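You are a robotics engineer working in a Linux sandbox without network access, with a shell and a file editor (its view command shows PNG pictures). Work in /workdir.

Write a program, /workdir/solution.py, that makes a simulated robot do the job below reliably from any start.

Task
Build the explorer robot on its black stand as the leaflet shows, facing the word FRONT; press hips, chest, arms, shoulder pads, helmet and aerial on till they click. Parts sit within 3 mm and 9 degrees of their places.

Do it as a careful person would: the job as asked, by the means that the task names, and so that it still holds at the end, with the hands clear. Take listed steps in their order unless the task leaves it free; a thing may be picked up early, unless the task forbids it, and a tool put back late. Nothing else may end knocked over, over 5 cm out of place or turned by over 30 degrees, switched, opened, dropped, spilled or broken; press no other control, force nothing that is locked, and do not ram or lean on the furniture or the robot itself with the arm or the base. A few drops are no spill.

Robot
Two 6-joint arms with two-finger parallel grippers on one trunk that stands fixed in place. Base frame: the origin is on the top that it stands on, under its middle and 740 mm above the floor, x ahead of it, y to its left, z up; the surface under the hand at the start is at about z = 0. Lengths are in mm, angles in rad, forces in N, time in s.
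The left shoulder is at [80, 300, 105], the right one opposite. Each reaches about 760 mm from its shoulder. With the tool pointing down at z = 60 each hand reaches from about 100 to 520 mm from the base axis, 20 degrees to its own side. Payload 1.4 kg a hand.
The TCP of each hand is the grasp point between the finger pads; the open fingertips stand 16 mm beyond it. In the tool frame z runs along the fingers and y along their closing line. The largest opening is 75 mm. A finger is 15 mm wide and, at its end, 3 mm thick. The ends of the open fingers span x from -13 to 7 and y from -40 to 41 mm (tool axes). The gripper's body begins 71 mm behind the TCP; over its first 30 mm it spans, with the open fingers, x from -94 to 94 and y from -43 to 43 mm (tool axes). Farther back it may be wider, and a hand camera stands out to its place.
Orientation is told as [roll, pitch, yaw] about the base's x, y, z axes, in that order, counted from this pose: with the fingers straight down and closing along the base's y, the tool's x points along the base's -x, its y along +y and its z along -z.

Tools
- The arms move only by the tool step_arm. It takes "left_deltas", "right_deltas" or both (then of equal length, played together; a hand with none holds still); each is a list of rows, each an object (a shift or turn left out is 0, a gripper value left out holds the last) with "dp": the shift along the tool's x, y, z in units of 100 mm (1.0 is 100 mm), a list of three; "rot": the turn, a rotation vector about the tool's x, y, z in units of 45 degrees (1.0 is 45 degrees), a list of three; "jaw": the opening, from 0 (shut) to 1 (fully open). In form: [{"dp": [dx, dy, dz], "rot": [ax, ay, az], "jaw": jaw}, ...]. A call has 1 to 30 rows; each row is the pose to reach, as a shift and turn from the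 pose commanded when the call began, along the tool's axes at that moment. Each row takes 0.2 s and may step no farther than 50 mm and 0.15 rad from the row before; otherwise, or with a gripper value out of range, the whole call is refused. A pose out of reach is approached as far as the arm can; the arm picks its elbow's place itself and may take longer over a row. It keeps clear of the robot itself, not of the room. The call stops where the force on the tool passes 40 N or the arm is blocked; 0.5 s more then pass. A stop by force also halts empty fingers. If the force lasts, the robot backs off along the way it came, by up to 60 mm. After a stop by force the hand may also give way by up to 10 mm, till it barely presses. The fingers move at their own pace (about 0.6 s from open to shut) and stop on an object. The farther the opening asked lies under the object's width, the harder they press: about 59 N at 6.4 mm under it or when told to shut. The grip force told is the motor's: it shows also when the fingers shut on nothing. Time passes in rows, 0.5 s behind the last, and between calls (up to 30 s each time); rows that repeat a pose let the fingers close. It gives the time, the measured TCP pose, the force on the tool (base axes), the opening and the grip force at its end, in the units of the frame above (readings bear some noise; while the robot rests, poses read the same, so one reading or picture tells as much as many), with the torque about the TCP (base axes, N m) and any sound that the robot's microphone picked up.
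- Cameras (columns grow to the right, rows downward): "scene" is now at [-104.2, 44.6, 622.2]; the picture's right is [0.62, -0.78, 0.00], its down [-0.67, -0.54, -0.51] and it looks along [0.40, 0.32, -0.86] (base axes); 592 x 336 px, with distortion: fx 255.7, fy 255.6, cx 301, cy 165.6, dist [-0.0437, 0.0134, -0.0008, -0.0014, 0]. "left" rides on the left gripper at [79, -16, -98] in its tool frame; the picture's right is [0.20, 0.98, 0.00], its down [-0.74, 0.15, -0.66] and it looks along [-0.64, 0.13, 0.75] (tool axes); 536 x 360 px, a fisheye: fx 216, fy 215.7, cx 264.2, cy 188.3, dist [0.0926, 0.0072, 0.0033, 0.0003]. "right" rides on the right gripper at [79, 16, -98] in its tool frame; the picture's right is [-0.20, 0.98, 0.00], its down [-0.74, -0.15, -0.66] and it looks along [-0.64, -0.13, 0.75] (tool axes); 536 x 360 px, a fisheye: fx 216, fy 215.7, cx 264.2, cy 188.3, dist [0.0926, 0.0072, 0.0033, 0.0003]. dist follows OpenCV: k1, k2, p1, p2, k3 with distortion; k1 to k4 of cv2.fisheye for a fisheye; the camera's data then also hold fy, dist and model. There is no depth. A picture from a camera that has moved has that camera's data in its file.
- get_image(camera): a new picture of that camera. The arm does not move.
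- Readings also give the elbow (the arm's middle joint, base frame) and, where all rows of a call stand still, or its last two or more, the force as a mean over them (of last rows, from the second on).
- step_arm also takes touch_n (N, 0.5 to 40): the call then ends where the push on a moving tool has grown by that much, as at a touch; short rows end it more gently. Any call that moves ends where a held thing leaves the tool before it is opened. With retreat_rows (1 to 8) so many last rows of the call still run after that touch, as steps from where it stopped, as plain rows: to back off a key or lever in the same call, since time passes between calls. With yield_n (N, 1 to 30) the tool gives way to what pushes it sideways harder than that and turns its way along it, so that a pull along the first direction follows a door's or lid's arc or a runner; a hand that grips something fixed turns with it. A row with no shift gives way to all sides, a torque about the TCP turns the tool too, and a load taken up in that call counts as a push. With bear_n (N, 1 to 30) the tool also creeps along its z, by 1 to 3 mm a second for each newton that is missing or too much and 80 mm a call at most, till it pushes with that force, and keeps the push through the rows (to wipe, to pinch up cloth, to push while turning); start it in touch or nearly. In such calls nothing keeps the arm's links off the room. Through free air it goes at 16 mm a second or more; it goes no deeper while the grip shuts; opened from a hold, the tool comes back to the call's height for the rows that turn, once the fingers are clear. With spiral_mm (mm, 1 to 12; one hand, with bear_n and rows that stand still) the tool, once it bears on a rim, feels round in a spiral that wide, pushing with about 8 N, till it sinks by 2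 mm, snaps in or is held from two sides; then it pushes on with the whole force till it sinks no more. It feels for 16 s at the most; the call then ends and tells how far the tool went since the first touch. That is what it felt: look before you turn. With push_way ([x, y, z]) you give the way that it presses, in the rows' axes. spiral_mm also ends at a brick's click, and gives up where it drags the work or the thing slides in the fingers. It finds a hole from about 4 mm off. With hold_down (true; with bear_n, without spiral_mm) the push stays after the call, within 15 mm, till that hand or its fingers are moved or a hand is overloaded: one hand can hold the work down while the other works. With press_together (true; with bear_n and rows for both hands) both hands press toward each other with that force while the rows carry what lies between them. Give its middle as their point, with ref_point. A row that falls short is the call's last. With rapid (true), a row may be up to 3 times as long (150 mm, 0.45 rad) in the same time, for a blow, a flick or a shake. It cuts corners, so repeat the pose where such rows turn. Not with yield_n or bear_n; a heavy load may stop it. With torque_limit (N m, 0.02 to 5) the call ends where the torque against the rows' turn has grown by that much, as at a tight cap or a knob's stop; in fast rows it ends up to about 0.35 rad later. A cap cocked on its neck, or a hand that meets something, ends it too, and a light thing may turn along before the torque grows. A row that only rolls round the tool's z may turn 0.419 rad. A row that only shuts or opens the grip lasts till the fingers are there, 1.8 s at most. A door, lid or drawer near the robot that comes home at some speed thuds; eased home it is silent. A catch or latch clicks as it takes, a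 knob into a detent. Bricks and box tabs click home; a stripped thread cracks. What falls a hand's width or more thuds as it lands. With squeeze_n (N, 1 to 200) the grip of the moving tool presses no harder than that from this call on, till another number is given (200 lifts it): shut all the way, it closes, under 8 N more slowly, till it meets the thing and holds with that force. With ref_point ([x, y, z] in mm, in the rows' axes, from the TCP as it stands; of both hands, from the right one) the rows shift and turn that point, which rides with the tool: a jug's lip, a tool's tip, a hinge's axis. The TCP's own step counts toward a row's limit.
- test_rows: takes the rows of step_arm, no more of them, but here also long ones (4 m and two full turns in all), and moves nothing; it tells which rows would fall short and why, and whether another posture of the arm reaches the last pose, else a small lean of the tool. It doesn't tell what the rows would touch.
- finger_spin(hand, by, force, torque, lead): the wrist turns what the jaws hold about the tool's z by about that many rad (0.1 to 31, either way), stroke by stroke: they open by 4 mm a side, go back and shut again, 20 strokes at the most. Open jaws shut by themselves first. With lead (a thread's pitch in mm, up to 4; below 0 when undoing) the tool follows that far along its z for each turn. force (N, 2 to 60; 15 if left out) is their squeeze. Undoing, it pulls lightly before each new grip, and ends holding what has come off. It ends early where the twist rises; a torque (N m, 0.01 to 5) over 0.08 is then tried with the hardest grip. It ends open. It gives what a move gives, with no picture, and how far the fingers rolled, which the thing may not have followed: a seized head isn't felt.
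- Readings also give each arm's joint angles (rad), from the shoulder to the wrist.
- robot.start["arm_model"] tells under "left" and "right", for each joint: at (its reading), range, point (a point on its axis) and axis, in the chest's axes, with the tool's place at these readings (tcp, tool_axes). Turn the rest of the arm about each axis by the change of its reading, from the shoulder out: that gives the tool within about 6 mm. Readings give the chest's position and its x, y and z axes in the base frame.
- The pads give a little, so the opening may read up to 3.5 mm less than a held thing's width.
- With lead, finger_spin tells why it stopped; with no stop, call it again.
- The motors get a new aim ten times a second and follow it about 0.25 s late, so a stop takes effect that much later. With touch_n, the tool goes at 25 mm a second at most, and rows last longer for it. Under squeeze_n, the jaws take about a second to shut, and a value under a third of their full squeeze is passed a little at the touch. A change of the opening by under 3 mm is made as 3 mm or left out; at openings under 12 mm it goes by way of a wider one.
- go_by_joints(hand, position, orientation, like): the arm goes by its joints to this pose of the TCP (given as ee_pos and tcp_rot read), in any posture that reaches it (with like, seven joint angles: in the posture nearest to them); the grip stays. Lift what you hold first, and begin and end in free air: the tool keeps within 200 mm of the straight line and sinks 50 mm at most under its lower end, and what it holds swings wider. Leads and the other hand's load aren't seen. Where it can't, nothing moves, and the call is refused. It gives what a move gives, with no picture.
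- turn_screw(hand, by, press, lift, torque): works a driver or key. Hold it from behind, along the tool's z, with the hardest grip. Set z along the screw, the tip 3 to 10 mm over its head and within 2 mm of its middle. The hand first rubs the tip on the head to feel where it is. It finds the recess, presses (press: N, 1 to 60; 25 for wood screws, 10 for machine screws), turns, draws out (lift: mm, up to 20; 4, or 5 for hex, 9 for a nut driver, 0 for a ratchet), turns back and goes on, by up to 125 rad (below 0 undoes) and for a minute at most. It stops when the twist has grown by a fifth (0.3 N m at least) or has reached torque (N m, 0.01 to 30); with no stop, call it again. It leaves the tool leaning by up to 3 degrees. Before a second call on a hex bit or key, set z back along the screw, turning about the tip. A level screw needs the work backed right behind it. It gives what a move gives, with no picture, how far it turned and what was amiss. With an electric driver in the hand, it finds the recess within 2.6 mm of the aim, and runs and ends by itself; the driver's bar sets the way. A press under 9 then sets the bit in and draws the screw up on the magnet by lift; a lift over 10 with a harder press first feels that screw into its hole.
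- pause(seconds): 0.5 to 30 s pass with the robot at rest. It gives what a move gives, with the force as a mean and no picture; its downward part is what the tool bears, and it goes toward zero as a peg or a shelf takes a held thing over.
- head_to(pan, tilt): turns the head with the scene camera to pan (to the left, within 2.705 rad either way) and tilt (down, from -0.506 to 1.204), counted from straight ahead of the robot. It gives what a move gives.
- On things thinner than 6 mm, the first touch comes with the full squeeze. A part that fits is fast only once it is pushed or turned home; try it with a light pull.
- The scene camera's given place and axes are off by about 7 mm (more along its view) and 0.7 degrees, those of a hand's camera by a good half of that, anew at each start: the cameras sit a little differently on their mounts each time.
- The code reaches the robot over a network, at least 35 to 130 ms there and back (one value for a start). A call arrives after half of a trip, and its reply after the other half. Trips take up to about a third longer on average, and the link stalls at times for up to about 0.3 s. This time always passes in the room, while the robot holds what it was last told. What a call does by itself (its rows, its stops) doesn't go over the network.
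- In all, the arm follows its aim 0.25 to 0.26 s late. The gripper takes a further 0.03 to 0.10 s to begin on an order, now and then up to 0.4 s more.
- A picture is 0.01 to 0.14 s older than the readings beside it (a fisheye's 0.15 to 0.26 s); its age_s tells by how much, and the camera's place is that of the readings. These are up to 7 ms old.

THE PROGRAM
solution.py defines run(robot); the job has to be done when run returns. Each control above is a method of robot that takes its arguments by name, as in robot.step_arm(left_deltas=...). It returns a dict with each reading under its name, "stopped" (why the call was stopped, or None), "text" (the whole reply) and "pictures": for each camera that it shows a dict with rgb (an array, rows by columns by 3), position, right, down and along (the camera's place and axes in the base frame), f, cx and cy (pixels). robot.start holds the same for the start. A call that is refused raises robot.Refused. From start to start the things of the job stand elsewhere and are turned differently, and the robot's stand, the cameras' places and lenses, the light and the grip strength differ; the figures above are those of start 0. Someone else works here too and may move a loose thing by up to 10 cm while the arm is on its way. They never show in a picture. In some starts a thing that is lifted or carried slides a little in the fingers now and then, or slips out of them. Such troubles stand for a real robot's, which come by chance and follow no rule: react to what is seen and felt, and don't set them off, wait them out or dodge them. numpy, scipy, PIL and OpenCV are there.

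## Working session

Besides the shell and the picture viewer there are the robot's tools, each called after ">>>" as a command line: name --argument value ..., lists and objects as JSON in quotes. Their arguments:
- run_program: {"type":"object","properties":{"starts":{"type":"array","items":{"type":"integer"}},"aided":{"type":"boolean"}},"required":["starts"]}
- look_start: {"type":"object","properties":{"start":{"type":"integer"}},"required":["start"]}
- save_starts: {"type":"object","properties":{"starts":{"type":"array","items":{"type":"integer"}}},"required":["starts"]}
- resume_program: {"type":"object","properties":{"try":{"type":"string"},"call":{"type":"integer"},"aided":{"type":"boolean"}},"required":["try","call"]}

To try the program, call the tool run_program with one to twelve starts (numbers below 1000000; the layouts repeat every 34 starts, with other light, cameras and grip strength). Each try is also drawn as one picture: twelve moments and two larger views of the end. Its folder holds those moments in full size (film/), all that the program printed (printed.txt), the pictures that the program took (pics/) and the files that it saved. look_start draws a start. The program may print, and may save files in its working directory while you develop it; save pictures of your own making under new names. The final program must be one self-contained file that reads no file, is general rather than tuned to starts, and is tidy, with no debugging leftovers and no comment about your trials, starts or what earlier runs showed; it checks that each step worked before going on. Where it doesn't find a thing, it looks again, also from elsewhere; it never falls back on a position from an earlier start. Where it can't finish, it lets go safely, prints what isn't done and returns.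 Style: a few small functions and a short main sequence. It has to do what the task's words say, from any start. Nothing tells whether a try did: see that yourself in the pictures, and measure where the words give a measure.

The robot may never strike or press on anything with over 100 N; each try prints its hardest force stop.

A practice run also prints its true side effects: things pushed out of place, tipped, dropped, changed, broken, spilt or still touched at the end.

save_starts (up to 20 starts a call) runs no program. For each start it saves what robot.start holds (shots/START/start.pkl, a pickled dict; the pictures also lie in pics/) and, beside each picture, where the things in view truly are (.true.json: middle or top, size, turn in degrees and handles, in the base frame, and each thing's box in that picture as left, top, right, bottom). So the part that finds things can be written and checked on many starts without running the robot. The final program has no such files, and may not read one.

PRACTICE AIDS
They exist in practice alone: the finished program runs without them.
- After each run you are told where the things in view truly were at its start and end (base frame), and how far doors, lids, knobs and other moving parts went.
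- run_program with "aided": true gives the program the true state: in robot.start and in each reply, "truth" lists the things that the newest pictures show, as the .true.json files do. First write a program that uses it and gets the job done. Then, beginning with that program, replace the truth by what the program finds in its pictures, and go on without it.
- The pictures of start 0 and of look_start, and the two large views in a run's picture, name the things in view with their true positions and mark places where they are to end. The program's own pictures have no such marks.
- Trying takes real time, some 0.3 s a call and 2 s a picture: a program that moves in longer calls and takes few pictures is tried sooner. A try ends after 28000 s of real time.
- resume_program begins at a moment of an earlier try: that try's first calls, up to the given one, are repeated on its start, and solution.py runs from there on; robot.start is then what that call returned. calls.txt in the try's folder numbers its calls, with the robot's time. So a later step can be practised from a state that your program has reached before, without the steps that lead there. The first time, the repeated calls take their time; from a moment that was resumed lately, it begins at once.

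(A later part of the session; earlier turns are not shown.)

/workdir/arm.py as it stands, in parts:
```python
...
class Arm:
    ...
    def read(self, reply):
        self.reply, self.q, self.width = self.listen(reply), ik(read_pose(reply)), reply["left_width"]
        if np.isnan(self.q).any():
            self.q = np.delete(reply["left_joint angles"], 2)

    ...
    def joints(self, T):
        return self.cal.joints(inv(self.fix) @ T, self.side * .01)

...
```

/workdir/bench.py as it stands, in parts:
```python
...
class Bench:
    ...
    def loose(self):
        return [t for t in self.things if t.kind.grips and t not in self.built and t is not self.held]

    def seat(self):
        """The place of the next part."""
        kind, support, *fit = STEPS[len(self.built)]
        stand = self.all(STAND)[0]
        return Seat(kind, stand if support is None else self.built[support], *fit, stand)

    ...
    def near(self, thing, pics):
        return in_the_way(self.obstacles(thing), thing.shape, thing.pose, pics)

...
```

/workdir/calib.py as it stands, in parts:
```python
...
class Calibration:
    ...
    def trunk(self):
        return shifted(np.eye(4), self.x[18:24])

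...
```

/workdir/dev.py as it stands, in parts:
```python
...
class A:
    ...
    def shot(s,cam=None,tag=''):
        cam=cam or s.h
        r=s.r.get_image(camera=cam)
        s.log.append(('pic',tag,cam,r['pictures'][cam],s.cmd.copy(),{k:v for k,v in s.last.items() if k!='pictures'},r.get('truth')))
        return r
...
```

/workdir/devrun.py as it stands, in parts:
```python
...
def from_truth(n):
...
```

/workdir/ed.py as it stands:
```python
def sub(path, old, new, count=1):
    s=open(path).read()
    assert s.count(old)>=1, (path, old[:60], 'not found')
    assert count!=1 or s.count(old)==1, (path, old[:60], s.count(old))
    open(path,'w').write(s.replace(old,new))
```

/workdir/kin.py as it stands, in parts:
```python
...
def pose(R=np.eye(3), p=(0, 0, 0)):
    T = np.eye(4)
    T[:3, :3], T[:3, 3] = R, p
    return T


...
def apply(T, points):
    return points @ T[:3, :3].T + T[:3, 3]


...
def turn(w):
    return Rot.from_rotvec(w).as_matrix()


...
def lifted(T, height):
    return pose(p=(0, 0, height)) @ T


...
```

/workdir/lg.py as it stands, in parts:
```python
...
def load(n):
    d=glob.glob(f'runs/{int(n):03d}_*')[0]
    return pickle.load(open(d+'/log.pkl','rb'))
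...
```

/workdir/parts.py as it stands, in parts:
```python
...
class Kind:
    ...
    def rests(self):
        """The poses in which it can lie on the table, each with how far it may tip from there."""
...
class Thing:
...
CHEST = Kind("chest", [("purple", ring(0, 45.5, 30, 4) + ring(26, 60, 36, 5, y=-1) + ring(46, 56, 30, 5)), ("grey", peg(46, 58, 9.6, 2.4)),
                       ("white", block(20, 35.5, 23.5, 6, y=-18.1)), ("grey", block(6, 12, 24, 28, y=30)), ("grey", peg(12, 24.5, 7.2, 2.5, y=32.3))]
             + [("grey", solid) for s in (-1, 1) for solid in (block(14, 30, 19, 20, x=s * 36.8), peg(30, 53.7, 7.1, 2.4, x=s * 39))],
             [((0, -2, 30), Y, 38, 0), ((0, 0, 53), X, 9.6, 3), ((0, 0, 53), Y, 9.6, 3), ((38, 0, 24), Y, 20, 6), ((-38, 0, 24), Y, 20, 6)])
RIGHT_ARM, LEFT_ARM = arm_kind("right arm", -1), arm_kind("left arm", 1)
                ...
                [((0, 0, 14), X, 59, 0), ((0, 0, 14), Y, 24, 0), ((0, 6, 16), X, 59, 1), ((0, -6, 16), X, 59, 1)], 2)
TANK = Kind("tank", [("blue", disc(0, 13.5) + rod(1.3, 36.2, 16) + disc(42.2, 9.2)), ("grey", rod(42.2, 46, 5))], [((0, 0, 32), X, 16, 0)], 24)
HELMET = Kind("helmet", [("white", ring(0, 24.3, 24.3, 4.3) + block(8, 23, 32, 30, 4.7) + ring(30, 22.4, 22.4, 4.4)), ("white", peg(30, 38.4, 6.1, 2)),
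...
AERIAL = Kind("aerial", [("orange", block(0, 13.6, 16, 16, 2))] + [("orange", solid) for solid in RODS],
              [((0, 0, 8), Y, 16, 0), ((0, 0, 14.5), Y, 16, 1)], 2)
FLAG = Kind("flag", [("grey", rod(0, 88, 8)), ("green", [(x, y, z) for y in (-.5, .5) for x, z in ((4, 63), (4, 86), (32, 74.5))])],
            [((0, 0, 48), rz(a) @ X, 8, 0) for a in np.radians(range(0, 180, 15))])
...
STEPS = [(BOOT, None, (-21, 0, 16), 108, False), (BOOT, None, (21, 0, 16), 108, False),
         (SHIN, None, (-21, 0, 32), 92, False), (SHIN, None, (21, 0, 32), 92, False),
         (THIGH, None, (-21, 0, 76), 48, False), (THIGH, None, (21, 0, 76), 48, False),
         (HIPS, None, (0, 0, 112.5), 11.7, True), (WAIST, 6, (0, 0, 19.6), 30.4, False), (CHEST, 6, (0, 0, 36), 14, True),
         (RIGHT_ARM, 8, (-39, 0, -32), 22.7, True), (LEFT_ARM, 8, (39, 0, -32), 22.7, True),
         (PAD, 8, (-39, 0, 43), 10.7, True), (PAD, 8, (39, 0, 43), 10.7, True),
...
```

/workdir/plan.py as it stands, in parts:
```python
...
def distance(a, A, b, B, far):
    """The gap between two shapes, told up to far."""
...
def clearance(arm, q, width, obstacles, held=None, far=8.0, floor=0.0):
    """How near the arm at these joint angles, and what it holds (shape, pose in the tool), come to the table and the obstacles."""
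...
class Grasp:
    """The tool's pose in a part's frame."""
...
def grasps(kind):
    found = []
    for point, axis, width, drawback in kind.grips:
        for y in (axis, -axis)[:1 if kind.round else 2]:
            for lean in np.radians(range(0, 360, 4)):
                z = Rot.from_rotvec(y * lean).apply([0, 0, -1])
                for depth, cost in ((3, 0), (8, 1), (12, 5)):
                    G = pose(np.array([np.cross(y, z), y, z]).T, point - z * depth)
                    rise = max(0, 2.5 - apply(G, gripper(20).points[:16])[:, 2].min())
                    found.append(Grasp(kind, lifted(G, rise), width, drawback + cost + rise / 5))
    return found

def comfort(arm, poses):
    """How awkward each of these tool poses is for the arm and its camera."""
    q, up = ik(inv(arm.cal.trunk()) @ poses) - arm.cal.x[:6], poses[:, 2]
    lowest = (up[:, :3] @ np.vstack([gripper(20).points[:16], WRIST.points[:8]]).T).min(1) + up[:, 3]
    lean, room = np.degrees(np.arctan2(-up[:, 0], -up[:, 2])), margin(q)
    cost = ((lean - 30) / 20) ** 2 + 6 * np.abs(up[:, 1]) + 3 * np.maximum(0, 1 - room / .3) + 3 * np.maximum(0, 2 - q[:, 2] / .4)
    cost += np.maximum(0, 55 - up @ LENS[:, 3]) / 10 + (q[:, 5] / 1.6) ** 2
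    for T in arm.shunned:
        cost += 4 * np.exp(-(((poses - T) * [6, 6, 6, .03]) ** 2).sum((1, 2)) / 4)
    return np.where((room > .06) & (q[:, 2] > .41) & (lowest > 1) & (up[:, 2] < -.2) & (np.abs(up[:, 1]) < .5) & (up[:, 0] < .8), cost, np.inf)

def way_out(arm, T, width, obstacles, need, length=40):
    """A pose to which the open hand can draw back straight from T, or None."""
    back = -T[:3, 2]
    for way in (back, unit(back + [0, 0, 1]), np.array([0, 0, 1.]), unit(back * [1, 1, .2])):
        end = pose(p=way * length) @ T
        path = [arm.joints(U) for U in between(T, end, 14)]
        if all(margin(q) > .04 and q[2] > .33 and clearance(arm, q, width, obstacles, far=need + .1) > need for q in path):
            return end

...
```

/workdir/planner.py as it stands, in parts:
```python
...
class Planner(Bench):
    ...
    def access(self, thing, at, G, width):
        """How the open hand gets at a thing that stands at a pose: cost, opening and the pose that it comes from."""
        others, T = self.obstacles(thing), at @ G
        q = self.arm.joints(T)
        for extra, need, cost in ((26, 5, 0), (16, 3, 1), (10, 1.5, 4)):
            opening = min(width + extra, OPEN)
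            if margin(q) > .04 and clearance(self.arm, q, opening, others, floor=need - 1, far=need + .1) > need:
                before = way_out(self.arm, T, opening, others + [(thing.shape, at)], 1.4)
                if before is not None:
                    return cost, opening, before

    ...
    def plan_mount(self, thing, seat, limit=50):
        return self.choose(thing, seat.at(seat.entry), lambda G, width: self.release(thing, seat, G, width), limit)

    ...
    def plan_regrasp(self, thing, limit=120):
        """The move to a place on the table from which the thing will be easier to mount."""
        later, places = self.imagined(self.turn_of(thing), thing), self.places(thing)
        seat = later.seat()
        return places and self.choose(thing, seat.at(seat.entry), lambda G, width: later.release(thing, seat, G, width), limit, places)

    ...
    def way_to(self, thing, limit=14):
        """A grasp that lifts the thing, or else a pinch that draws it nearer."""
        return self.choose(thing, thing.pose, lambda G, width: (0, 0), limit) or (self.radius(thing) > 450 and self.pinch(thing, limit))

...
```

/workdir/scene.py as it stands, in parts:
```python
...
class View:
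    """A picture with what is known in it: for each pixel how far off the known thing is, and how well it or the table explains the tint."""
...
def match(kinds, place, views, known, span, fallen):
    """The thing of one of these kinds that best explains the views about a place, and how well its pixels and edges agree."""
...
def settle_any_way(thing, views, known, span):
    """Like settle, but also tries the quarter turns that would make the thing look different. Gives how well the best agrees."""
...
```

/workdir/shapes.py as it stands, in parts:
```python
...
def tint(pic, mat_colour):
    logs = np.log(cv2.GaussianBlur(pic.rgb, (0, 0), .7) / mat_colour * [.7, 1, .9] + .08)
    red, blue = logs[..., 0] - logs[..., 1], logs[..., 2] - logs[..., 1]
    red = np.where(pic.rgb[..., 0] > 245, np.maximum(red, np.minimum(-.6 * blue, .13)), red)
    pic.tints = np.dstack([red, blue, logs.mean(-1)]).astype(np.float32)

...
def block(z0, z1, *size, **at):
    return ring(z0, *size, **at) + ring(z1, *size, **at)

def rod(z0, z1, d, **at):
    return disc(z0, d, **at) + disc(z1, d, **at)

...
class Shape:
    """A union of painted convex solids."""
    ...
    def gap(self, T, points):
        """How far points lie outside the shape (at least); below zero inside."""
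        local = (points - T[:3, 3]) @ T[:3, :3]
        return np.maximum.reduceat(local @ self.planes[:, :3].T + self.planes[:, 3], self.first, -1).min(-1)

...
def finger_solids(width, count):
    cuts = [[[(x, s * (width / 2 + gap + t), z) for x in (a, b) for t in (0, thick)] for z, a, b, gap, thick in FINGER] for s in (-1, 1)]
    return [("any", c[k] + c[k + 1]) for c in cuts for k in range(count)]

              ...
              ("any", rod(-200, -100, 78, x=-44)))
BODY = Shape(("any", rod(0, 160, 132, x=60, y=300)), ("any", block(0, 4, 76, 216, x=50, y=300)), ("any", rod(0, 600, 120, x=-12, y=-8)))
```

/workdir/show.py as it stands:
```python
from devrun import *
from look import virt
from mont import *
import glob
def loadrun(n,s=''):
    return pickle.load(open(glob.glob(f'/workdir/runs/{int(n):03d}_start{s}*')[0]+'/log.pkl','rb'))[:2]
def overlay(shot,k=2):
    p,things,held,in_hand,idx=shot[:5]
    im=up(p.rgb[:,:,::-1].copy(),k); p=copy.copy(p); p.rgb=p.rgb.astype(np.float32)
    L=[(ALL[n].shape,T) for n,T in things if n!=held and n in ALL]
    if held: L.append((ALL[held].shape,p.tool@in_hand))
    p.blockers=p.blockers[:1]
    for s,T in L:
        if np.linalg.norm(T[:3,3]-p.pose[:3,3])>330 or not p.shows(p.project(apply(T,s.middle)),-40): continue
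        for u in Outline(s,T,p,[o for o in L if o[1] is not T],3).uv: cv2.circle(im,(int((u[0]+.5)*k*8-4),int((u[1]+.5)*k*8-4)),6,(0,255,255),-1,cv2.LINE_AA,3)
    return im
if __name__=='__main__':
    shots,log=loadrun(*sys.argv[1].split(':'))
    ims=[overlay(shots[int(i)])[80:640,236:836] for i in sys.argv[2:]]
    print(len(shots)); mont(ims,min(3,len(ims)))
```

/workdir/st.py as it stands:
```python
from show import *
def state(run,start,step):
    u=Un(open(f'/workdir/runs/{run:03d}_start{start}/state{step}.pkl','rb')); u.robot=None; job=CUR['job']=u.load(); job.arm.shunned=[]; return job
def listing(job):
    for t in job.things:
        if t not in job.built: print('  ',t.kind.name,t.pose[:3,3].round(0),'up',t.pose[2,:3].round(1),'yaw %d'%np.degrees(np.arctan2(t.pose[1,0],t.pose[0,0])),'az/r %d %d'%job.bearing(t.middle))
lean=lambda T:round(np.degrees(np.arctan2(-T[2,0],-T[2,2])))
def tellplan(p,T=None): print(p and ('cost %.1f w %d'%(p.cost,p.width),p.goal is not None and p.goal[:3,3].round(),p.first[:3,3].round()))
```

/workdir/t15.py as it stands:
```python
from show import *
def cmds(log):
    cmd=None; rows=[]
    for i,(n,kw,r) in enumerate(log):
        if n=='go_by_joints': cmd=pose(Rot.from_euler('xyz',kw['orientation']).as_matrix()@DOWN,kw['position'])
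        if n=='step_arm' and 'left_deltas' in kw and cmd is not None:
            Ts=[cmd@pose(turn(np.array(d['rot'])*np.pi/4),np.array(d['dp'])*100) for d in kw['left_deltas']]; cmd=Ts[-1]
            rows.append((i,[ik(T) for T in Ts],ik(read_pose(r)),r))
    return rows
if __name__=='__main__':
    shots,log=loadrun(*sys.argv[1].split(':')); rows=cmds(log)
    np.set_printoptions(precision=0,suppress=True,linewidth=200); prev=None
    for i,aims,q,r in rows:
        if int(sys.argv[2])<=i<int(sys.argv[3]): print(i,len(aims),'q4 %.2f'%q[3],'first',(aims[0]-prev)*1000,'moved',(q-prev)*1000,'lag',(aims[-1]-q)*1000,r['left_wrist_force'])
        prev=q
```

```bash
cd /workdir; cat > t52.py <<'E'
from t15 import *
shots,log=loadrun(*sys.argv[1].split(':')); job=Un(open('runs/%03d_start%s/state5.pkl'%(int(sys.argv[1].split(':')[0]),sys.argv[1].split(':')[1]),'rb')); job.robot=None; job=job.load(); arm=job.arm
for i,aims,q,r in cmds(log):
    if (r['stopped'] and 'held thing' not in r['stopped']) or 'reach' in r['text']:
        print(i,len(aims),r['text'][:330].replace('\n',' '))
        print(' q',q,'tcp',fk(q)[:3,3].round(),'aim',aims[-1],fk(aims[-1])[:3,3].round())
        B=[(BODY,arm.cal.trunk())]
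        print(' clear',[round(clearance(arm,a,r['left_width'],B,far=40,floor=50)) for a in aims[::2]+[q]])
E
python3 t52.py 33:5
```

```text
752 23 t: 1390.0 left_ee_pos: [153.4, 244.5, 75.4] left_tcp_rot: [-0.01, -0.064, -1.712] left_wrist_force: [-0.8, 0.4, 0.7] left_ft_torque: [0.0, 0.01, 0.06] left_width: 44.1 left_gripper_force: 0.0 left_joint angles: [0.775, -0.593, 0.0, 2.428, 1.278, 1.513, -0.935] left_elbow: [-31.1, 388.7, 323.9] left hand out of reach, approached 
 q [ 0.776 -0.594  2.428  1.278  1.513 -0.935] tcp [153. 245.  75.] aim [ 0.742 -0.544  2.496  1.249  1.484 -0.987] [145. 252.  55.]
 clear [40, 40, 40, 40, 40, 39, 30, 18, 11, 7, 3, 3, 6]
784 29 t: 1468.4 left_ee_pos: [163.1, 243.0, 74.6] left_tcp_rot: [-0.054, -0.033, -1.668] left_wrist_force: [0.2, -0.5, -0.5] left_ft_torque: [-0.01, 0.02, 0.0] left_width: 44.3 left_gripper_force: 0.1 left_joint angles: [0.726, -0.49, 0.0, 2.388, 1.269, 1.513, -0.944] left_elbow: [-18.1, 368.9, 338.0] right_ee_pos: [298.5, -241.6, 126
 q [ 0.726 -0.492  2.389  1.269  1.512 -0.943] tcp [163. 243.  75.] aim [ 0.745 -0.558  2.497  1.25   1.481 -0.988] [144. 252.  55.]
 clear [40, 40, 40, 40, 40, 40, 40, 40, 40, 40, 40, 27, 16, 2, 2, 17]
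```

```bash
cd /workdir; cat > t53.py <<'E'
from t15 import *
import glob
col=Shape(("any", rod(0,160,132,x=60,y=300)))
fing=lambda w:Shape(*finger_solids(w,5)); body=lambda w:Shape(("any", block(-100, -63, 106, max(86, w + 50), x=-41)))
cam,mot,wr=[Shape(s) for s in WRIST.solids]
for d in sorted(glob.glob('runs/03[13]_start*/log.pkl')+glob.glob('runs/02[0-9]_start*/log.pkl')):
    try: shots,log=pickle.load(open(d,'rb'))[:2]; rows=cmds(log)
    except Exception as e: continue
    out=[]
    for i,aims,q,r in rows:
        T=fk(q)
        if np.hypot(*(T[:2,3]-[60,300]))<230:
            w=round(r['left_width']); g=[round(distance(s,T,col,np.eye(4),40)) for s in (fing(w),body(w),cam,mot,wr)]
            if min(g)<25: out.append((min(g),i,g,'BAD' if r['stopped'] or 'reach' in r['text'] else ''))
    if out: print(d[5:15],[o[1:] for o in sorted(out)[:3]+[o for o in out if o[3]]])
E
python3 t53.py 2>&1 | tail -12
```

```text
020_start2 [(27, [23, 31, 40, 40, 40], '')]
021_start0 [(228, [40, 35, 0, 0, 33], ''), (224, [40, 40, 9, 15, 39], ''), (453, [9, 11, 40, 40, 24], '')]
021_start2 [(453, [21, 6, 28, 27, 28], ''), (596, [21, 6, 26, 24, 29], ''), (524, [23, 7, 28, 28, 30], ''), (450, [32, 20, 30, 27, 27], 'BAD'), (521, [34, 23, 32, 28, 30], 'BAD'), (557, [34, 22, 31, 27, 30], 'BAD'), (593, [35, 24, 29, 24, 28], 'BAD'), (628, [34, 22, 30, 26, 29], 'BAD'), (664, [33, 22, 32, 29, 30], 'BAD'), (699, [35, 23, 31, 27, 31], 'BAD'), (734, [34, 22, 32, 28, 30], 'BAD'), (770, [33, 22, 34, 31, 30], 'BAD')]
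021_start3 [(366, [10, 9, 17, 15, 40], ''), (399, [10, 9, 17, 15, 40], ''), (431, [10, 9, 17, 15, 40], '')]
025_start2 [(357, [25, 21, 30, 27, 40], '')]
033_start0 [(502, [40, 40, 10, 31, 40], ''), (501, [40, 40, 11, 31, 40], ''), (578, [11, 15, 40, 40, 23], '')]
033_start1 [(26, [40, 40, 0, 10, 40], ''), (27, [40, 40, 0, 10, 40], ''), (29, [40, 40, 5, 14, 40], '')]
033_start3 [(464, [40, 40, 7, 11, 40], ''), (441, [8, 8, 40, 40, 40], ''), (466, [40, 40, 8, 11, 40], '')]
033_start5 [(754, [-9, -9, 17, 11, 25], ''), (752, [-5, -5, 16, 11, 24], 'BAD'), (755, [-4, 17, 37, 40, 40], ''), (752, [-5, -5, 16, 11, 24], 'BAD'), (784, [8, 7, 24, 16, 38], 'BAD')]
```

```bash
cd /workdir; python3 - <<'E'
from ed import sub
sub('shapes.py','("any", rod(0, 160, 132, x=60, y=300)),','("any", rod(0, 60, 132, x=60, y=300)), ("any", rod(60, 165, 148, x=60, y=300)),\n             ')
E
cat t10.py; python3 - <<'E'
from st import *
for n in range(8):
    th=from_truth(n); L=[t for t in th if t.kind is LEAFLET][0]
    print(n,'leaf',L.pose[:2,3].round(),' '.join('%s(%d,%d r%d y%d leaf%d)'%(t.kind.name[:7],*t.pose[:2,3],np.hypot(*(t.pose[:2,3]-[60,300])),np.degrees(np.arctan2(t.pose[1,0],t.pose[0,0])),LEAFLET.shape.gap(L.pose,t.middle)) for t in th if t.kind.grips and np.hypot(*(t.pose[:2,3]-[60,300]))>560))
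E
```

```text
from off import *
import glob
lean=lambda T:round(np.degrees(np.arctan2(-T[2,0],-T[2,2])))
class Dry(Job):
    def move(s,thing,goal):
        p=s.plan_move(thing,goal); print('  ',len(s.built),'move',thing.kind.name,goal[:2,3].round(),'up',goal[2,:3].round(1),'cost %.1f'%p.cost,'w',p.width,'lean',lean(thing.pose@p.first),lean(goal@p.last)); thing.pose=goal
    def drag(s,thing,p):
        print('  ',len(s.built),'drag',thing.kind.name,'r %.0f'%s.radius(thing),'cost %.1f tilt %.2f w %.0f'%(p.cost,(thing.pose@p.first)[2,1],p.width),'tip z %.0f'%apply(thing.pose@p.first,[1,0,14.7])[2]); thing.pose=thing.pose@p.last@inv(p.first)
    def mount(s,thing,seat):
        b=s.plan_mount(thing,seat); T=seat.at()@b.last
        if b.cost>8 or V: print('  ',len(s.built),seat.kind.name,'cost %.1f'%b.cost,'w',b.width,'lean',lean(T),'at',b.last[:3,3].round(),'rel',b.ending,'yaw',round(np.degrees(np.arctan2(T[1,1],T[0,1]))-90))
        thing.pose=seat.at(); s.built.append(thing)
def dry(n):
    f=f'/workdir/dry{n}.pkl'
    if not os.path.exists(f):
        arm,pics=load_survey(n); job=Job.__new__(Job); job.arm=arm; job.things=[]; job.built=[]; job.held=None; job.dice=np.random.default_rng(0)
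        job.take_stock(arm.calibrate(pics),False); Pk(open(f,'wb')).dump(job)
    job=Un(open(f,'rb')).load(); job.__class__=Dry; job.arm.shunned=[]; return job
V='-v' in sys.argv
if __name__=='__main__':
  for n in [int(a) for a in sys.argv[1:] if a!='-v']:
    job=dry(n); print('start',n); t0=time.time()
    for step in range(20):
        try: job.build()
        except Trouble as e: print('  FAIL',step,repr(e)); break
    print('  t %.0f'%(time.time()-t0),flush=True)
0 leaf [611. 107.] chest(630,390 r577 y-147 leaf90) helmet(766,508 r736 y-155 leaf177) aerial(771,325 r711 y-140 leaf55)
1 leaf [592.  53.] chest(627,375 r572 y-156 leaf82) right a(601,517 r583 y-126 leaf215) helmet(732,553 r718 y-146 leaf259) aerial(730,437 r683 y-103 leaf170)
2 leaf [619.  91.] chest(635,379 r581 y-141 leaf64) right a(559,562 r564 y-129 leaf249) aerial(754,427 r705 y-165 leaf137) helmet(611,518 r592 y-98 leaf163)
3 leaf [591.  82.] chest(637,382 r583 y-131 leaf77) helmet(700,459 r660 y-135 leaf134) aerial(706,336 r647 y-161 leaf50)
4 leaf [503.   1.] chest(689,293 r629 y-139 leaf124) right a(650,455 r610 y-131 leaf211) helmet(678,554 r669 y-130 leaf290) aerial(759,403 r706 y-148 leaf249)
5 leaf [543.  52.] chest(635,401 r584 y-130 leaf111) right a(632,508 r609 y-115 leaf223) helmet(710,456 r668 y-91 leaf170) aerial(700,544 r684 y-161 leaf216)Traceback (most recent call last):
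  File "<stdin>", line 3, in <module>
IndexError: list index out of range
```

```bash
cd /workdir; cat >> st.py <<'E'
def final(run,start,step,k=-1):
    job=state(run,start,step); shots,log=loadrun(run,start)
    job.things=list(job.built)
    for n,T in shots[k][1]:
        if not any(t.kind.name==n and np.linalg.norm(t.pose[:3,3]-T[:3,3])<8 for t in job.built): job.things.append(Thing(ALL[n],T))
    return job,shots,log
def live(job,shot):
    p=copy.copy(shot[0]); p.rgb=p.rgb.astype(np.float32); tint(p,job.arm.mat_colour); p.blockers=p.blockers[:1]; return p
E
cat > t54.py <<'E'
from st import *
job,shots,log=final(33,5,17,230)
t=job.all(AERIAL)[0]; print([ (T[2,:3].round(2),round(l,2)) for T,l in AERIAL.rests])
for k in (231,):
    pic=live(job,shots[k]); others=job.near(t,[pic]); v=[View(pic,others)]; t0=time.time()
    print(settle_any_way(Thing(AERIAL,t.pose),v,others,6)); th,q=match([AERIAL],t.middle,v,others,12,True); print(q,th.pose[2,:3],th.middle,t.middle,time.time()-t0)
for a in ((33,5,17),(33,1,15)):
    job,shots,log=final(*a); listing(job)
    for t in job.loose():
        if t.kind is job.seat().kind: tellplan(job.way_to(t,25)); tellplan(job.plan_regrasp(t))
E
python3 t54.py
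```

```text
[(array([0., 0., 1.]), np.float64(0.91)), (array([0., 1., 0.]), np.float64(0.62)), (array([0.84, 0.  , 0.54]), np.float64(0.27)), (array([-0.,  0., -1.]), np.float64(0.11))]
0.1059946937722153
0.3590608310332217 [0.839 0.001 0.544] [386.449 423.52   13.772] [391.85  426.721  14.   ] 0.28458738327026367
   stand [433. 241.   0.] up [ 0. -0.  1.] yaw -137 az/r -7 397
   leaflet [535.  37.   0.] up [-0. -0.  1.] yaw -144 az/r -26 567
   rack [211. -42.   0.] up [-0.  0.  1.] yaw 42 az/r -61 393
   lantern [188. -18.   4.] up [-0. -0.  1.] yaw -117 az/r -63 362
   flag [233. -66.   4.] up [-0.1  0.   1. ] yaw -137 az/r -62 429
   aerial [416. 442.   9.] up [ 0.  1. -0.] yaw -126 az/r 23 390
False
None
   stand [429. 256.   0.] up [ 0. -0.  1.] yaw -133 az/r -6 374
   leaflet [594.  61.   0.] up [-0. -0.  1.] yaw -130 az/r -24 592
   rack [224. -38.   0.] up [-0.  0.  1.] yaw 45 az/r -63 378
   lantern [200. -14.   4.] up [-0. -0.  1.] yaw -82 az/r -65 347
   flag [248. -62.   3.] up [-0.  0.  1.] yaw -134 az/r -64 415
   helmet [363. 514.   0.] up [-0. -0.  1.] yaw -120 az/r 34 375
   aerial [381. 414.   0.] up [0. 0. 1.] yaw 21 az/r 18 346
   tank [517. 140.   8.] up [-0.8  0.5 -0. ] yaw -29 az/r -22 483
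None
None
```

```bash
cd /workdir; cat > why.py <<'E'
from st import *
import collections
def why(job,t,n=8):
    rows=[]
    for g in grasps(t.kind):
        for S in t.kind.spins:
            rows.append((t.pose@S@g.G,g))
    c=comfort(job.arm,np.array([r[0] for r in rows])); print(len(rows),'finite',np.isfinite(c).sum())
    cnt=collections.Counter(); best=[]
    for k in np.argsort(c)[:min(400,np.isfinite(c).sum())]:
        T,g=rows[k]; q=job.arm.joints(T)
        if not g.fits: cnt['nofit']+=1; continue
        gaps={o.kind.name:clearance(job.arm,q,g.width+10,[(o.shape,o.pose)],floor=50) for o in job.things if o is not t}; gaps['floor']=clearance(job.arm,q,g.width+10,[],floor=.5)
        w=min(gaps,key=gaps.get); cnt[w if gaps[w]<1.5 else 'ok']+=1; best.append((gaps[w],w,round(c[k],1),lean(T),bool(gaps[w]>1.5 and job.access(t,t.pose,inv(t.pose)@T,g.width))))
    print(dict(cnt),[(round(float(b[0]),1),*b[1:]) for b in sorted(best)[::-1][:3]])
if __name__=='__main__':
    job,shots,log=final(33,1,15); t=[t for t in job.loose() if t.kind is TANK][0]; print(t.pose); why(job,t)
E
python3 why.py
```

```text
[[  0.476   0.678  -0.56  516.706]
 [ -0.274  -0.491  -0.827 140.033]
 [ -0.836   0.547  -0.048   7.61 ]
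 [  0.      0.      0.      1.   ]]
6480 finite 64
{'leaflet': 34, 'floor': 16, 'backpack': 2, 'tank': 12} [(-1.2, 'leaflet', np.float64(5.2), -3, False), (-1.3, 'floor', np.float64(5.9), -7, False), (-1.5, 'leaflet', np.float64(4.6), 1, False)]
```

```bash
cd /workdir; cat > t55.py <<'E'
from st import *
kinds=[BOOT,SHIN,THIGH,HIPS,WAIST,CHEST,RIGHT_ARM,PAD,BACKPACK,TANK,HELMET,AERIAL,FLAG,LANTERN]
if len(sys.argv)>1: kinds=[k for k in kinds if k.name[:4] in sys.argv[1].split(',')]
rng=np.random.default_rng(0)
for kind in kinds:
    step=next(i for i,s in enumerate(STEPS) if s[0] is kind); job=state(33,3,step); t=[t for t in job.loose() if t.kind is kind][0]
    job.things=[x for x in job.things if x not in job.loose() or x is t]; out=[]; t0=time.time()
    for T,l in kind.rests:
        if l<.08: continue
        res=''
        for yaw in (10,55,100,190):
            t.pose=pose(rz(np.radians(yaw)),(330,420,0))@pose(p=-apply(T,kind.shape.middle)*[1,1,0])@T
            p=job.plan_mount(t,job.seat(),30); p=p or job.plan_regrasp(t)
            res+=' %d'%p.cost if p else ' W' if job.way_to(t,25) else ' X'
        out.append('(%s) %.2f:%s'%(' '.join('%.1f'%v for v in T[2,:3]).replace('-0.0','0').replace('.0',''),l,res))
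    print(kind.name,'%ds'%(time.time()-t0),'; '.join(out),flush=True)
E
(python3 t55.py boot,shin,thig,hips,wais,ches,righ > /tmp/a.txt 2>&1 &) ; python3 t55.py shou,back,tank,helm,aeri,flag,lant > /tmp/b.txt 2>&1; sleep 20; cat /tmp/a.txt /tmp/b.txt
```

```text
boot 26s (0 0 1) 1.98: 6 18 15 8; (0 0 -1) 0.78: X X X X; (1 0 -0.3) 0.14: 52 52 52 50; (-1 0 -0.3) 0.14: 61 61 62 62; (-1 0 0) 0.13: 60 60 42 41; (1 0 0) 0.13: 40 40 51 49
shin 26s (0 0 1) 0.67: 4 13 13 6; (0 -1 -0.2) 0.52: 16 16 27 28; (0 1 0.2) 0.51: 25 28 35 27; (-1 0 -0.1) 0.50: 73 73 74 97; (1 0 -0.1) 0.49: 75 75 76 74; (0 0 -1) 0.48: 50 50 40 41
thigh 16s (0 0 1) 0.61: 0 0 0 0; (0 0 -1) 0.60: 45 45 45 45; (-0.7 -0.7 0.2) 0.17: X X X X; (0.7 0.7 -0.2) 0.15: X X X X; (0 -1 0.1) 0.12: 9 11 18 10
hips 25s (0 0 1) 1.14: 2 15 4 1; (-0.8 0 -0.6) 0.27: W W W W; (0.8 0 -0.6) 0.27: W W W W; (0 1 0) 0.25: 29 31 37 26; (0 0.9 -0.4) 0.12: 41 40 40 41; (0 -1 -0.1) 0.11: 13 14 29 13; (0 0 -1) 0.11: W W W W
waist 15s (0 0 1) 1.37: 5 5 5 5; (0 0 -1) 1.35: X X X X; (0 -1 0.2) 0.25: 12 14 24 12; (-1 0 0.2) 0.25: 11 12 12 19; (1 0 -0.2) 0.25: 29 29 25 24; (0 1 -0.2) 0.25: 26 19 25 19
chest 37s (0 0 1) 0.60: 11 12 5 1; (0 -0.7 -0.7) 0.27: X X X X; (0 1 0) 0.17: X X X X; (-1 0 0) 0.14: 45 45 34 24; (1 0 0) 0.14: 16 16 11 32; (0 1 0.3) 0.13: 32 X X X
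right arm 28s (1 0 0) 1.75: 29 29 31 32; (-1 0 0.2) 1.23: 28 28 26 26; (0 0 1) 0.31: 13 13 13 4; (0 -1 0) 0.25: 26 27 35 38; (0 0.8 -0.6) 0.22: W W W W
shoulder pad 25s (0 0 1) 1.37: 4 4 6 4; (0 0 -1) 0.81: X X X X; (-1 0 0) 0.28: 13 13 13 28; (0 -1 0) 0.20: 33 31 31 42; (0.9 0 -0.4) 0.18: X X 33 32; (0 -0.8 -0.6) 0.09: 48 50 X 53
backpack 35s (0 0 1) 1.09: 5 4 4 5; (0 0 -1) 1.07: X X X X; (0 -1 0) 0.92: 29 30 29 39; (-1 0 0) 0.27: 38 38 30 27
tank 42s (0 0 1) 0.32: 1 1 1 1; (-0.8 0.6 0) 0.20: 25 18 17 20; (0 0 -1) 0.10: 51 51 51 51
helmet 106s (0 0 1) 0.79: 3 10 27 3; (0 -1 0) 0.47: 13 14 24 25; (-1 0 0) 0.45: 36 36 27 26; (1 0 0) 0.45: 26 26 26 20; (0 0.9 -0.5) 0.26: 38 37 37 37; (0 1 0) 0.24: 30 32 31 30; (0 0.9 0.4) 0.19: 21 24 23 22; (-0.5 -0.5 -0.6) 0.16: X X X X; (-0.7 -0.7 0) 0.15: X X X X; (-0.5 0.5 -0.6) 0.15: W W W W; (0.8 0 -0.6) 0.15: 30 30 27 26; (0.5 -0.5 -0.6) 0.15: X X X X; (-0.8 0 -0.6) 0.14: 38 38 39 40; (0.5 0.5 -0.6) 0.14: W W W W; (-0.6 -0.6 0.5) 0.14: X X X X; (0.7 -0.7 0) 0.14: X X X X; (0.6 -0.6 0.5) 0.14: X X X X; (-0.6 0.6 0.5) 0.14: W W W 33; (0.6 0.6 0.5) 0.13: 33 33 W W
aerial 10s (0 0 1) 0.91: 9 9 28 9; (0 1 0) 0.62: X X X X; (0.8 0 0.5) 0.27: 17 17 8 7; (0 0 -1) 0.11: W W W W
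flag 36s (-0.1 -1 0) 0.35: X X X X; (-0.1 1 0) 0.35: X X X X; (1 0.2 0) 0.13: X X X X; (1 -0.2 0) 0.11: X X X X
lantern 11s (0 0 -1) 0.61: 50 50 50 50; (-0.8 0.6 0.1) 0.20: 16 9 9 12; (0 0 1) 0.10: 0 0 0 0
```

```bash
cd /workdir; python3 - <<'E'
from ed import sub
sub('plan.py',"""                    found.append(Grasp(kind, lifted(G, rise), width, drawback + cost + rise / 5))""","""                    rise *= rise < 12 and z[2] < -.2
                    found.append(Grasp(kind, lifted(G, rise), width, drawback + cost + rise / 5))""")
sub('plan.py',"    cost += np.maximum(0, 55 - up @ LENS[:, 3]) / 10 + (q[:, 5] / 1.6) ** 2","    cost += np.maximum(0, 55 - up @ LENS[:, 3]) / 10 + (q[:, 5] / 1.6) ** 2 + 2 * np.maximum(0, 2.5 - lowest)")
sub('plan.py',"(lowest > 1)","(lowest > 0)")
sub('plan.py',"((3, 0), (8, 1), (12, 5))","((3, 0), (8, 1), (11.5, 5))")
sub('planner.py',"floor=need - 1, far=need + .1) > need:\n                before","floor=need + .5, far=need + .1) > need:\n                before")
sub('parts.py',"[((0, 0, 32), X, 16, 0)], 24)","[((0, 0, 32), X, 16, 0), ((0, 0, 23), Z, 46, 6)], 24)")
sub('parts.py',"[((0, 0, 8), Y, 16, 0), ((0, 0, 14.5), Y, 16, 1)], 2)","[((0, 0, 8), Y, 16, 0), ((0, 0, 14.5), Y, 16, 1), ((0, 0, 2), X, 16, 4)], 2)")
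sub('plan.py',"z = Rot.from_rotvec(y * lean).apply([0, 0, -1])","z = turn(y * lean) @ (X if y[2] else -Z)")
E
cat > t56.py <<'E'
from why import *
for kind,ks in ((CHEST,(1,2)),(FLAG,(0,)),(AERIAL,(1,))):
    step=next(i for i,s in enumerate(STEPS) if s[0] is kind); job=state(33,3,step); t=[t for t in job.loose() if t.kind is kind][0]
    job.things=[x for x in job.things if x not in job.loose() or x is t]
    for k in ks:
        T=kind.rests[k][0]; t.pose=pose(rz(1),(330,420,0))@pose(p=-apply(T,kind.shape.middle)*[1,1,0])@T; print(kind.name,T[2].round(2)); why(job,t)
E
python3 t56.py
```

```text
chest [-0.   -0.74 -0.67 41.95]
2700 finite 35
{'nofit': 35} []
chest [ 0.   1.   0.  21.1]
2700 finite 98
{'nofit': 98} []
flag [-0.11 -0.99  0.    3.98]
6480 finite 83
{'floor': 57, 'right arm': 6, 'nofit': 20} [(-0.1, 'floor', np.float64(5.1), -2, False), (-0.2, 'floor', np.float64(4.7), 2, False), (-0.4, 'floor', np.float64(6.2), -6, False)]
aerial [0. 1. 0. 8.]
3240 finite 122
{'ok': 24, 'nofit': 90, 'floor': 8} [(5.1, 'floor', np.float64(6.2), -2, True), (5.1, 'floor', np.float64(6.2), -2, True), (4.9, 'floor', np.float64(6.4), -6, True)]
```

```bash
cd /workdir; python3 - <<'E'
from ed import sub
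sub('planner.py',"floor=need + .5, far=need + .1) > need:\n                before","floor=need + 1.5, far=need + .1) > need:\n                before")
sub('parts.py',"((38, 0, 24), Y, 20, 6), ((-38, 0, 24), Y, 20, 6)])","((38, 0, 24), Y, 20, 6), ((-38, 0, 24), Y, 20, 6),\n              ((0, 34, 9), X, 24, 6), ((0, 0, 5), X, 51, 8)])")
sub('plan.py',"clearance(arm, q, width, obstacles, far=need + .1) > need for q in path)","clearance(arm, q, width, obstacles, far=need + .1, floor=2) > need for q in path)")
E
(python3 t55.py boot,thig,hips,wais,ches,righ,aeri > /tmp/a.txt 2>&1 &) ; python3 t55.py shou,back,tank,flag,shin > /tmp/b.txt 2>&1; sleep 60; cat /tmp/a.txt /tmp/b.txt
```

```text
boot 36s (0 0 1) 1.98: 6 18 15 8; (0 0 -1) 0.78: 78 78 68 69; (1 0 -0.3) 0.14: 49 50 50 51; (-1 0 -0.3) 0.14: 59 59 60 59; (-1 0 0) 0.13: 59 59 41 41; (1 0 0) 0.13: 40 40 50 50
thigh 37s (0 0 1) 0.61: 0 0 0 0; (0 0 -1) 0.60: 43 43 43 43; (-0.7 -0.7 0.2) 0.17: X X X X; (0.7 0.7 -0.2) 0.15: X X X X; (0 -1 0.1) 0.12: 9 11 18 10
hips 36s (0 0 1) 1.14: 2 15 4 1; (-0.8 0 -0.6) 0.27: W W W W; (0.8 0 -0.6) 0.27: W W W W; (0 1 0) 0.25: 29 33 37 26; (0 0.9 -0.4) 0.12: 41 40 40 41; (0 -1 -0.1) 0.11: 13 14 29 13; (0 0 -1) 0.11: W W W W
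waist 23s (0 0 1) 1.37: 5 5 5 5; (0 0 -1) 1.35: 48 49 47 48; (0 -1 0.2) 0.25: 12 14 25 13; (-1 0 0.2) 0.25: 11 12 12 19; (1 0 -0.2) 0.25: 29 29 25 23; (0 1 -0.2) 0.25: 26 19 25 19
chest 42s (0 0 1) 0.60: 11 12 5 1; (0 -0.7 -0.7) 0.27: W W W W; (0 1 0) 0.17: 31 44 44 42; (-1 0 0) 0.14: 46 46 34 24; (1 0 0) 0.14: 16 16 11 33; (0 1 0.3) 0.13: 25 29 43 28
right arm 26s (1 0 0) 1.75: 29 29 31 32; (-1 0 0.2) 1.23: 28 28 26 26; (0 0 1) 0.31: 13 13 13 4; (0 -1 0) 0.25: 28 29 35 44; (0 0.8 -0.6) 0.22: W W W W
aerial 20s (0 0 1) 0.91: 9 9 28 9; (0 1 0) 0.62: W W W W; (0.8 0 0.5) 0.27: 17 17 8 7; (0 0 -1) 0.11: W W W W
shin 30s (0 0 1) 0.67: 4 13 13 6; (0 -1 -0.2) 0.52: 15 16 26 27; (0 1 0.2) 0.51: 25 28 35 27; (-1 0 -0.1) 0.50: 68 68 69 83; (1 0 -0.1) 0.49: 71 72 66 68; (0 0 -1) 0.48: 48 48 40 37
shoulder pad 30s (0 0 1) 1.37: 4 4 6 4; (0 0 -1) 0.81: 47 47 47 47; (-1 0 0) 0.28: 13 13 13 29; (0 -1 0) 0.20: 32 31 31 41; (0.9 0 -0.4) 0.18: 30 30 31 30; (0 -0.8 -0.6) 0.09: 45 43 43 45
backpack 44s (0 0 1) 1.09: 5 4 4 5; (0 0 -1) 1.07: 60 61 59 60; (0 -1 0) 0.92: 30 30 29 39; (-1 0 0) 0.27: 38 38 30 27
tank 49s (0 0 1) 0.32: 1 1 1 1; (-0.8 0.6 0) 0.20: 21 18 18 20; (0 0 -1) 0.10: 51 51 51 51
flag 109s (-0.1 -1 0) 0.35: W W W W; (-0.1 1 0) 0.35: W W W W; (1 0.2 0) 0.13: W W W X; (1 -0.2 0) 0.11: X X W W
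```

```bash
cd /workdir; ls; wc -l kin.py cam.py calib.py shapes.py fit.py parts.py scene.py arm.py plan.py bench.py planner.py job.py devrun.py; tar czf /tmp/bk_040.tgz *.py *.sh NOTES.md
```

```text
NOTES.md
__pycache__
arm.py
base.py
bench.py
bodypts.pkl
calib.py
cam.py
colours.pkl
dev.py
devrun.py
dry0.pkl
dry1.pkl
dry2.pkl
dry3.pkl
dry4.pkl
dry5.pkl
dry6.pkl
dry7.pkl
ed.py
exp.py
ffit.py
fit.py
g6.pkl
idx.py
job.py
job_021.py
job_old.py
kin.py
kin0.py
kin_old.py
lg.py
look.py
m_aerial.pkl
m_backpack.pkl
m_boot.pkl
m_chest.pkl
m_finger.pkl
m_flag.pkl
m_helmet.pkl
m_hip.pkl
m_lantern.pkl
m_larm.pkl
m_pad.pkl
m_rack.pkl
m_rarm.pkl
m_shin.pkl
m_stand.pkl
m_tank.pkl
m_thigh.pkl
m_waist.pkl
mfit.py
mods.py
mont.py
off.py
parts.py
pics
plan.py
planner.py
planner_old.py
posed_006_start1.pkl
posed_012_start0.pkl
posed_012_start2.pkl
pr.sh
runs
scene.py
shapes.py
shots
show.py
sm.sh
snd.py
solution.py
st.py
start0
sv0.pkl
sv1.pkl
sv2.pkl
sv3.pkl
sv4.pkl
sv5.pkl
sv6.pkl
sv7.pkl
t1.py
t10.py
t11.py
t12.py
t13.py
t14.py
t15.py
t16.py
t2.py
t20.py
t21.py
t22.py
t23.py
t24.py
t25.py
t26.py
t27.py
t28.py
t29.py
t3.py
t30.py
t31.py
t32.py
t33.py
t34.py
t35.py
t36.py
t37.py
t38.py
t39.py
t4.py
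t40.py
t41.py
t42.py
t43.py
t44.py
t45.py
t46.py
t47.py
t48.py
t49.py
t5.py
t50.py
t51.py
t52.py
t53.py
t54.py
t55.py
t56.py
t6.py
t7.py
t8.py
t9.py
util.py
v
why.py
zoom.py
zoom2.py
   138 kin.py
   109 cam.py
    89 calib.py
   104 shapes.py
   113 fit.py
   118 parts.py
   203 scene.py
   197 arm.py
   108 plan.py
   132 bench.py
   168 planner.py
   323 job.py
    65 devrun.py
  1867 total
```

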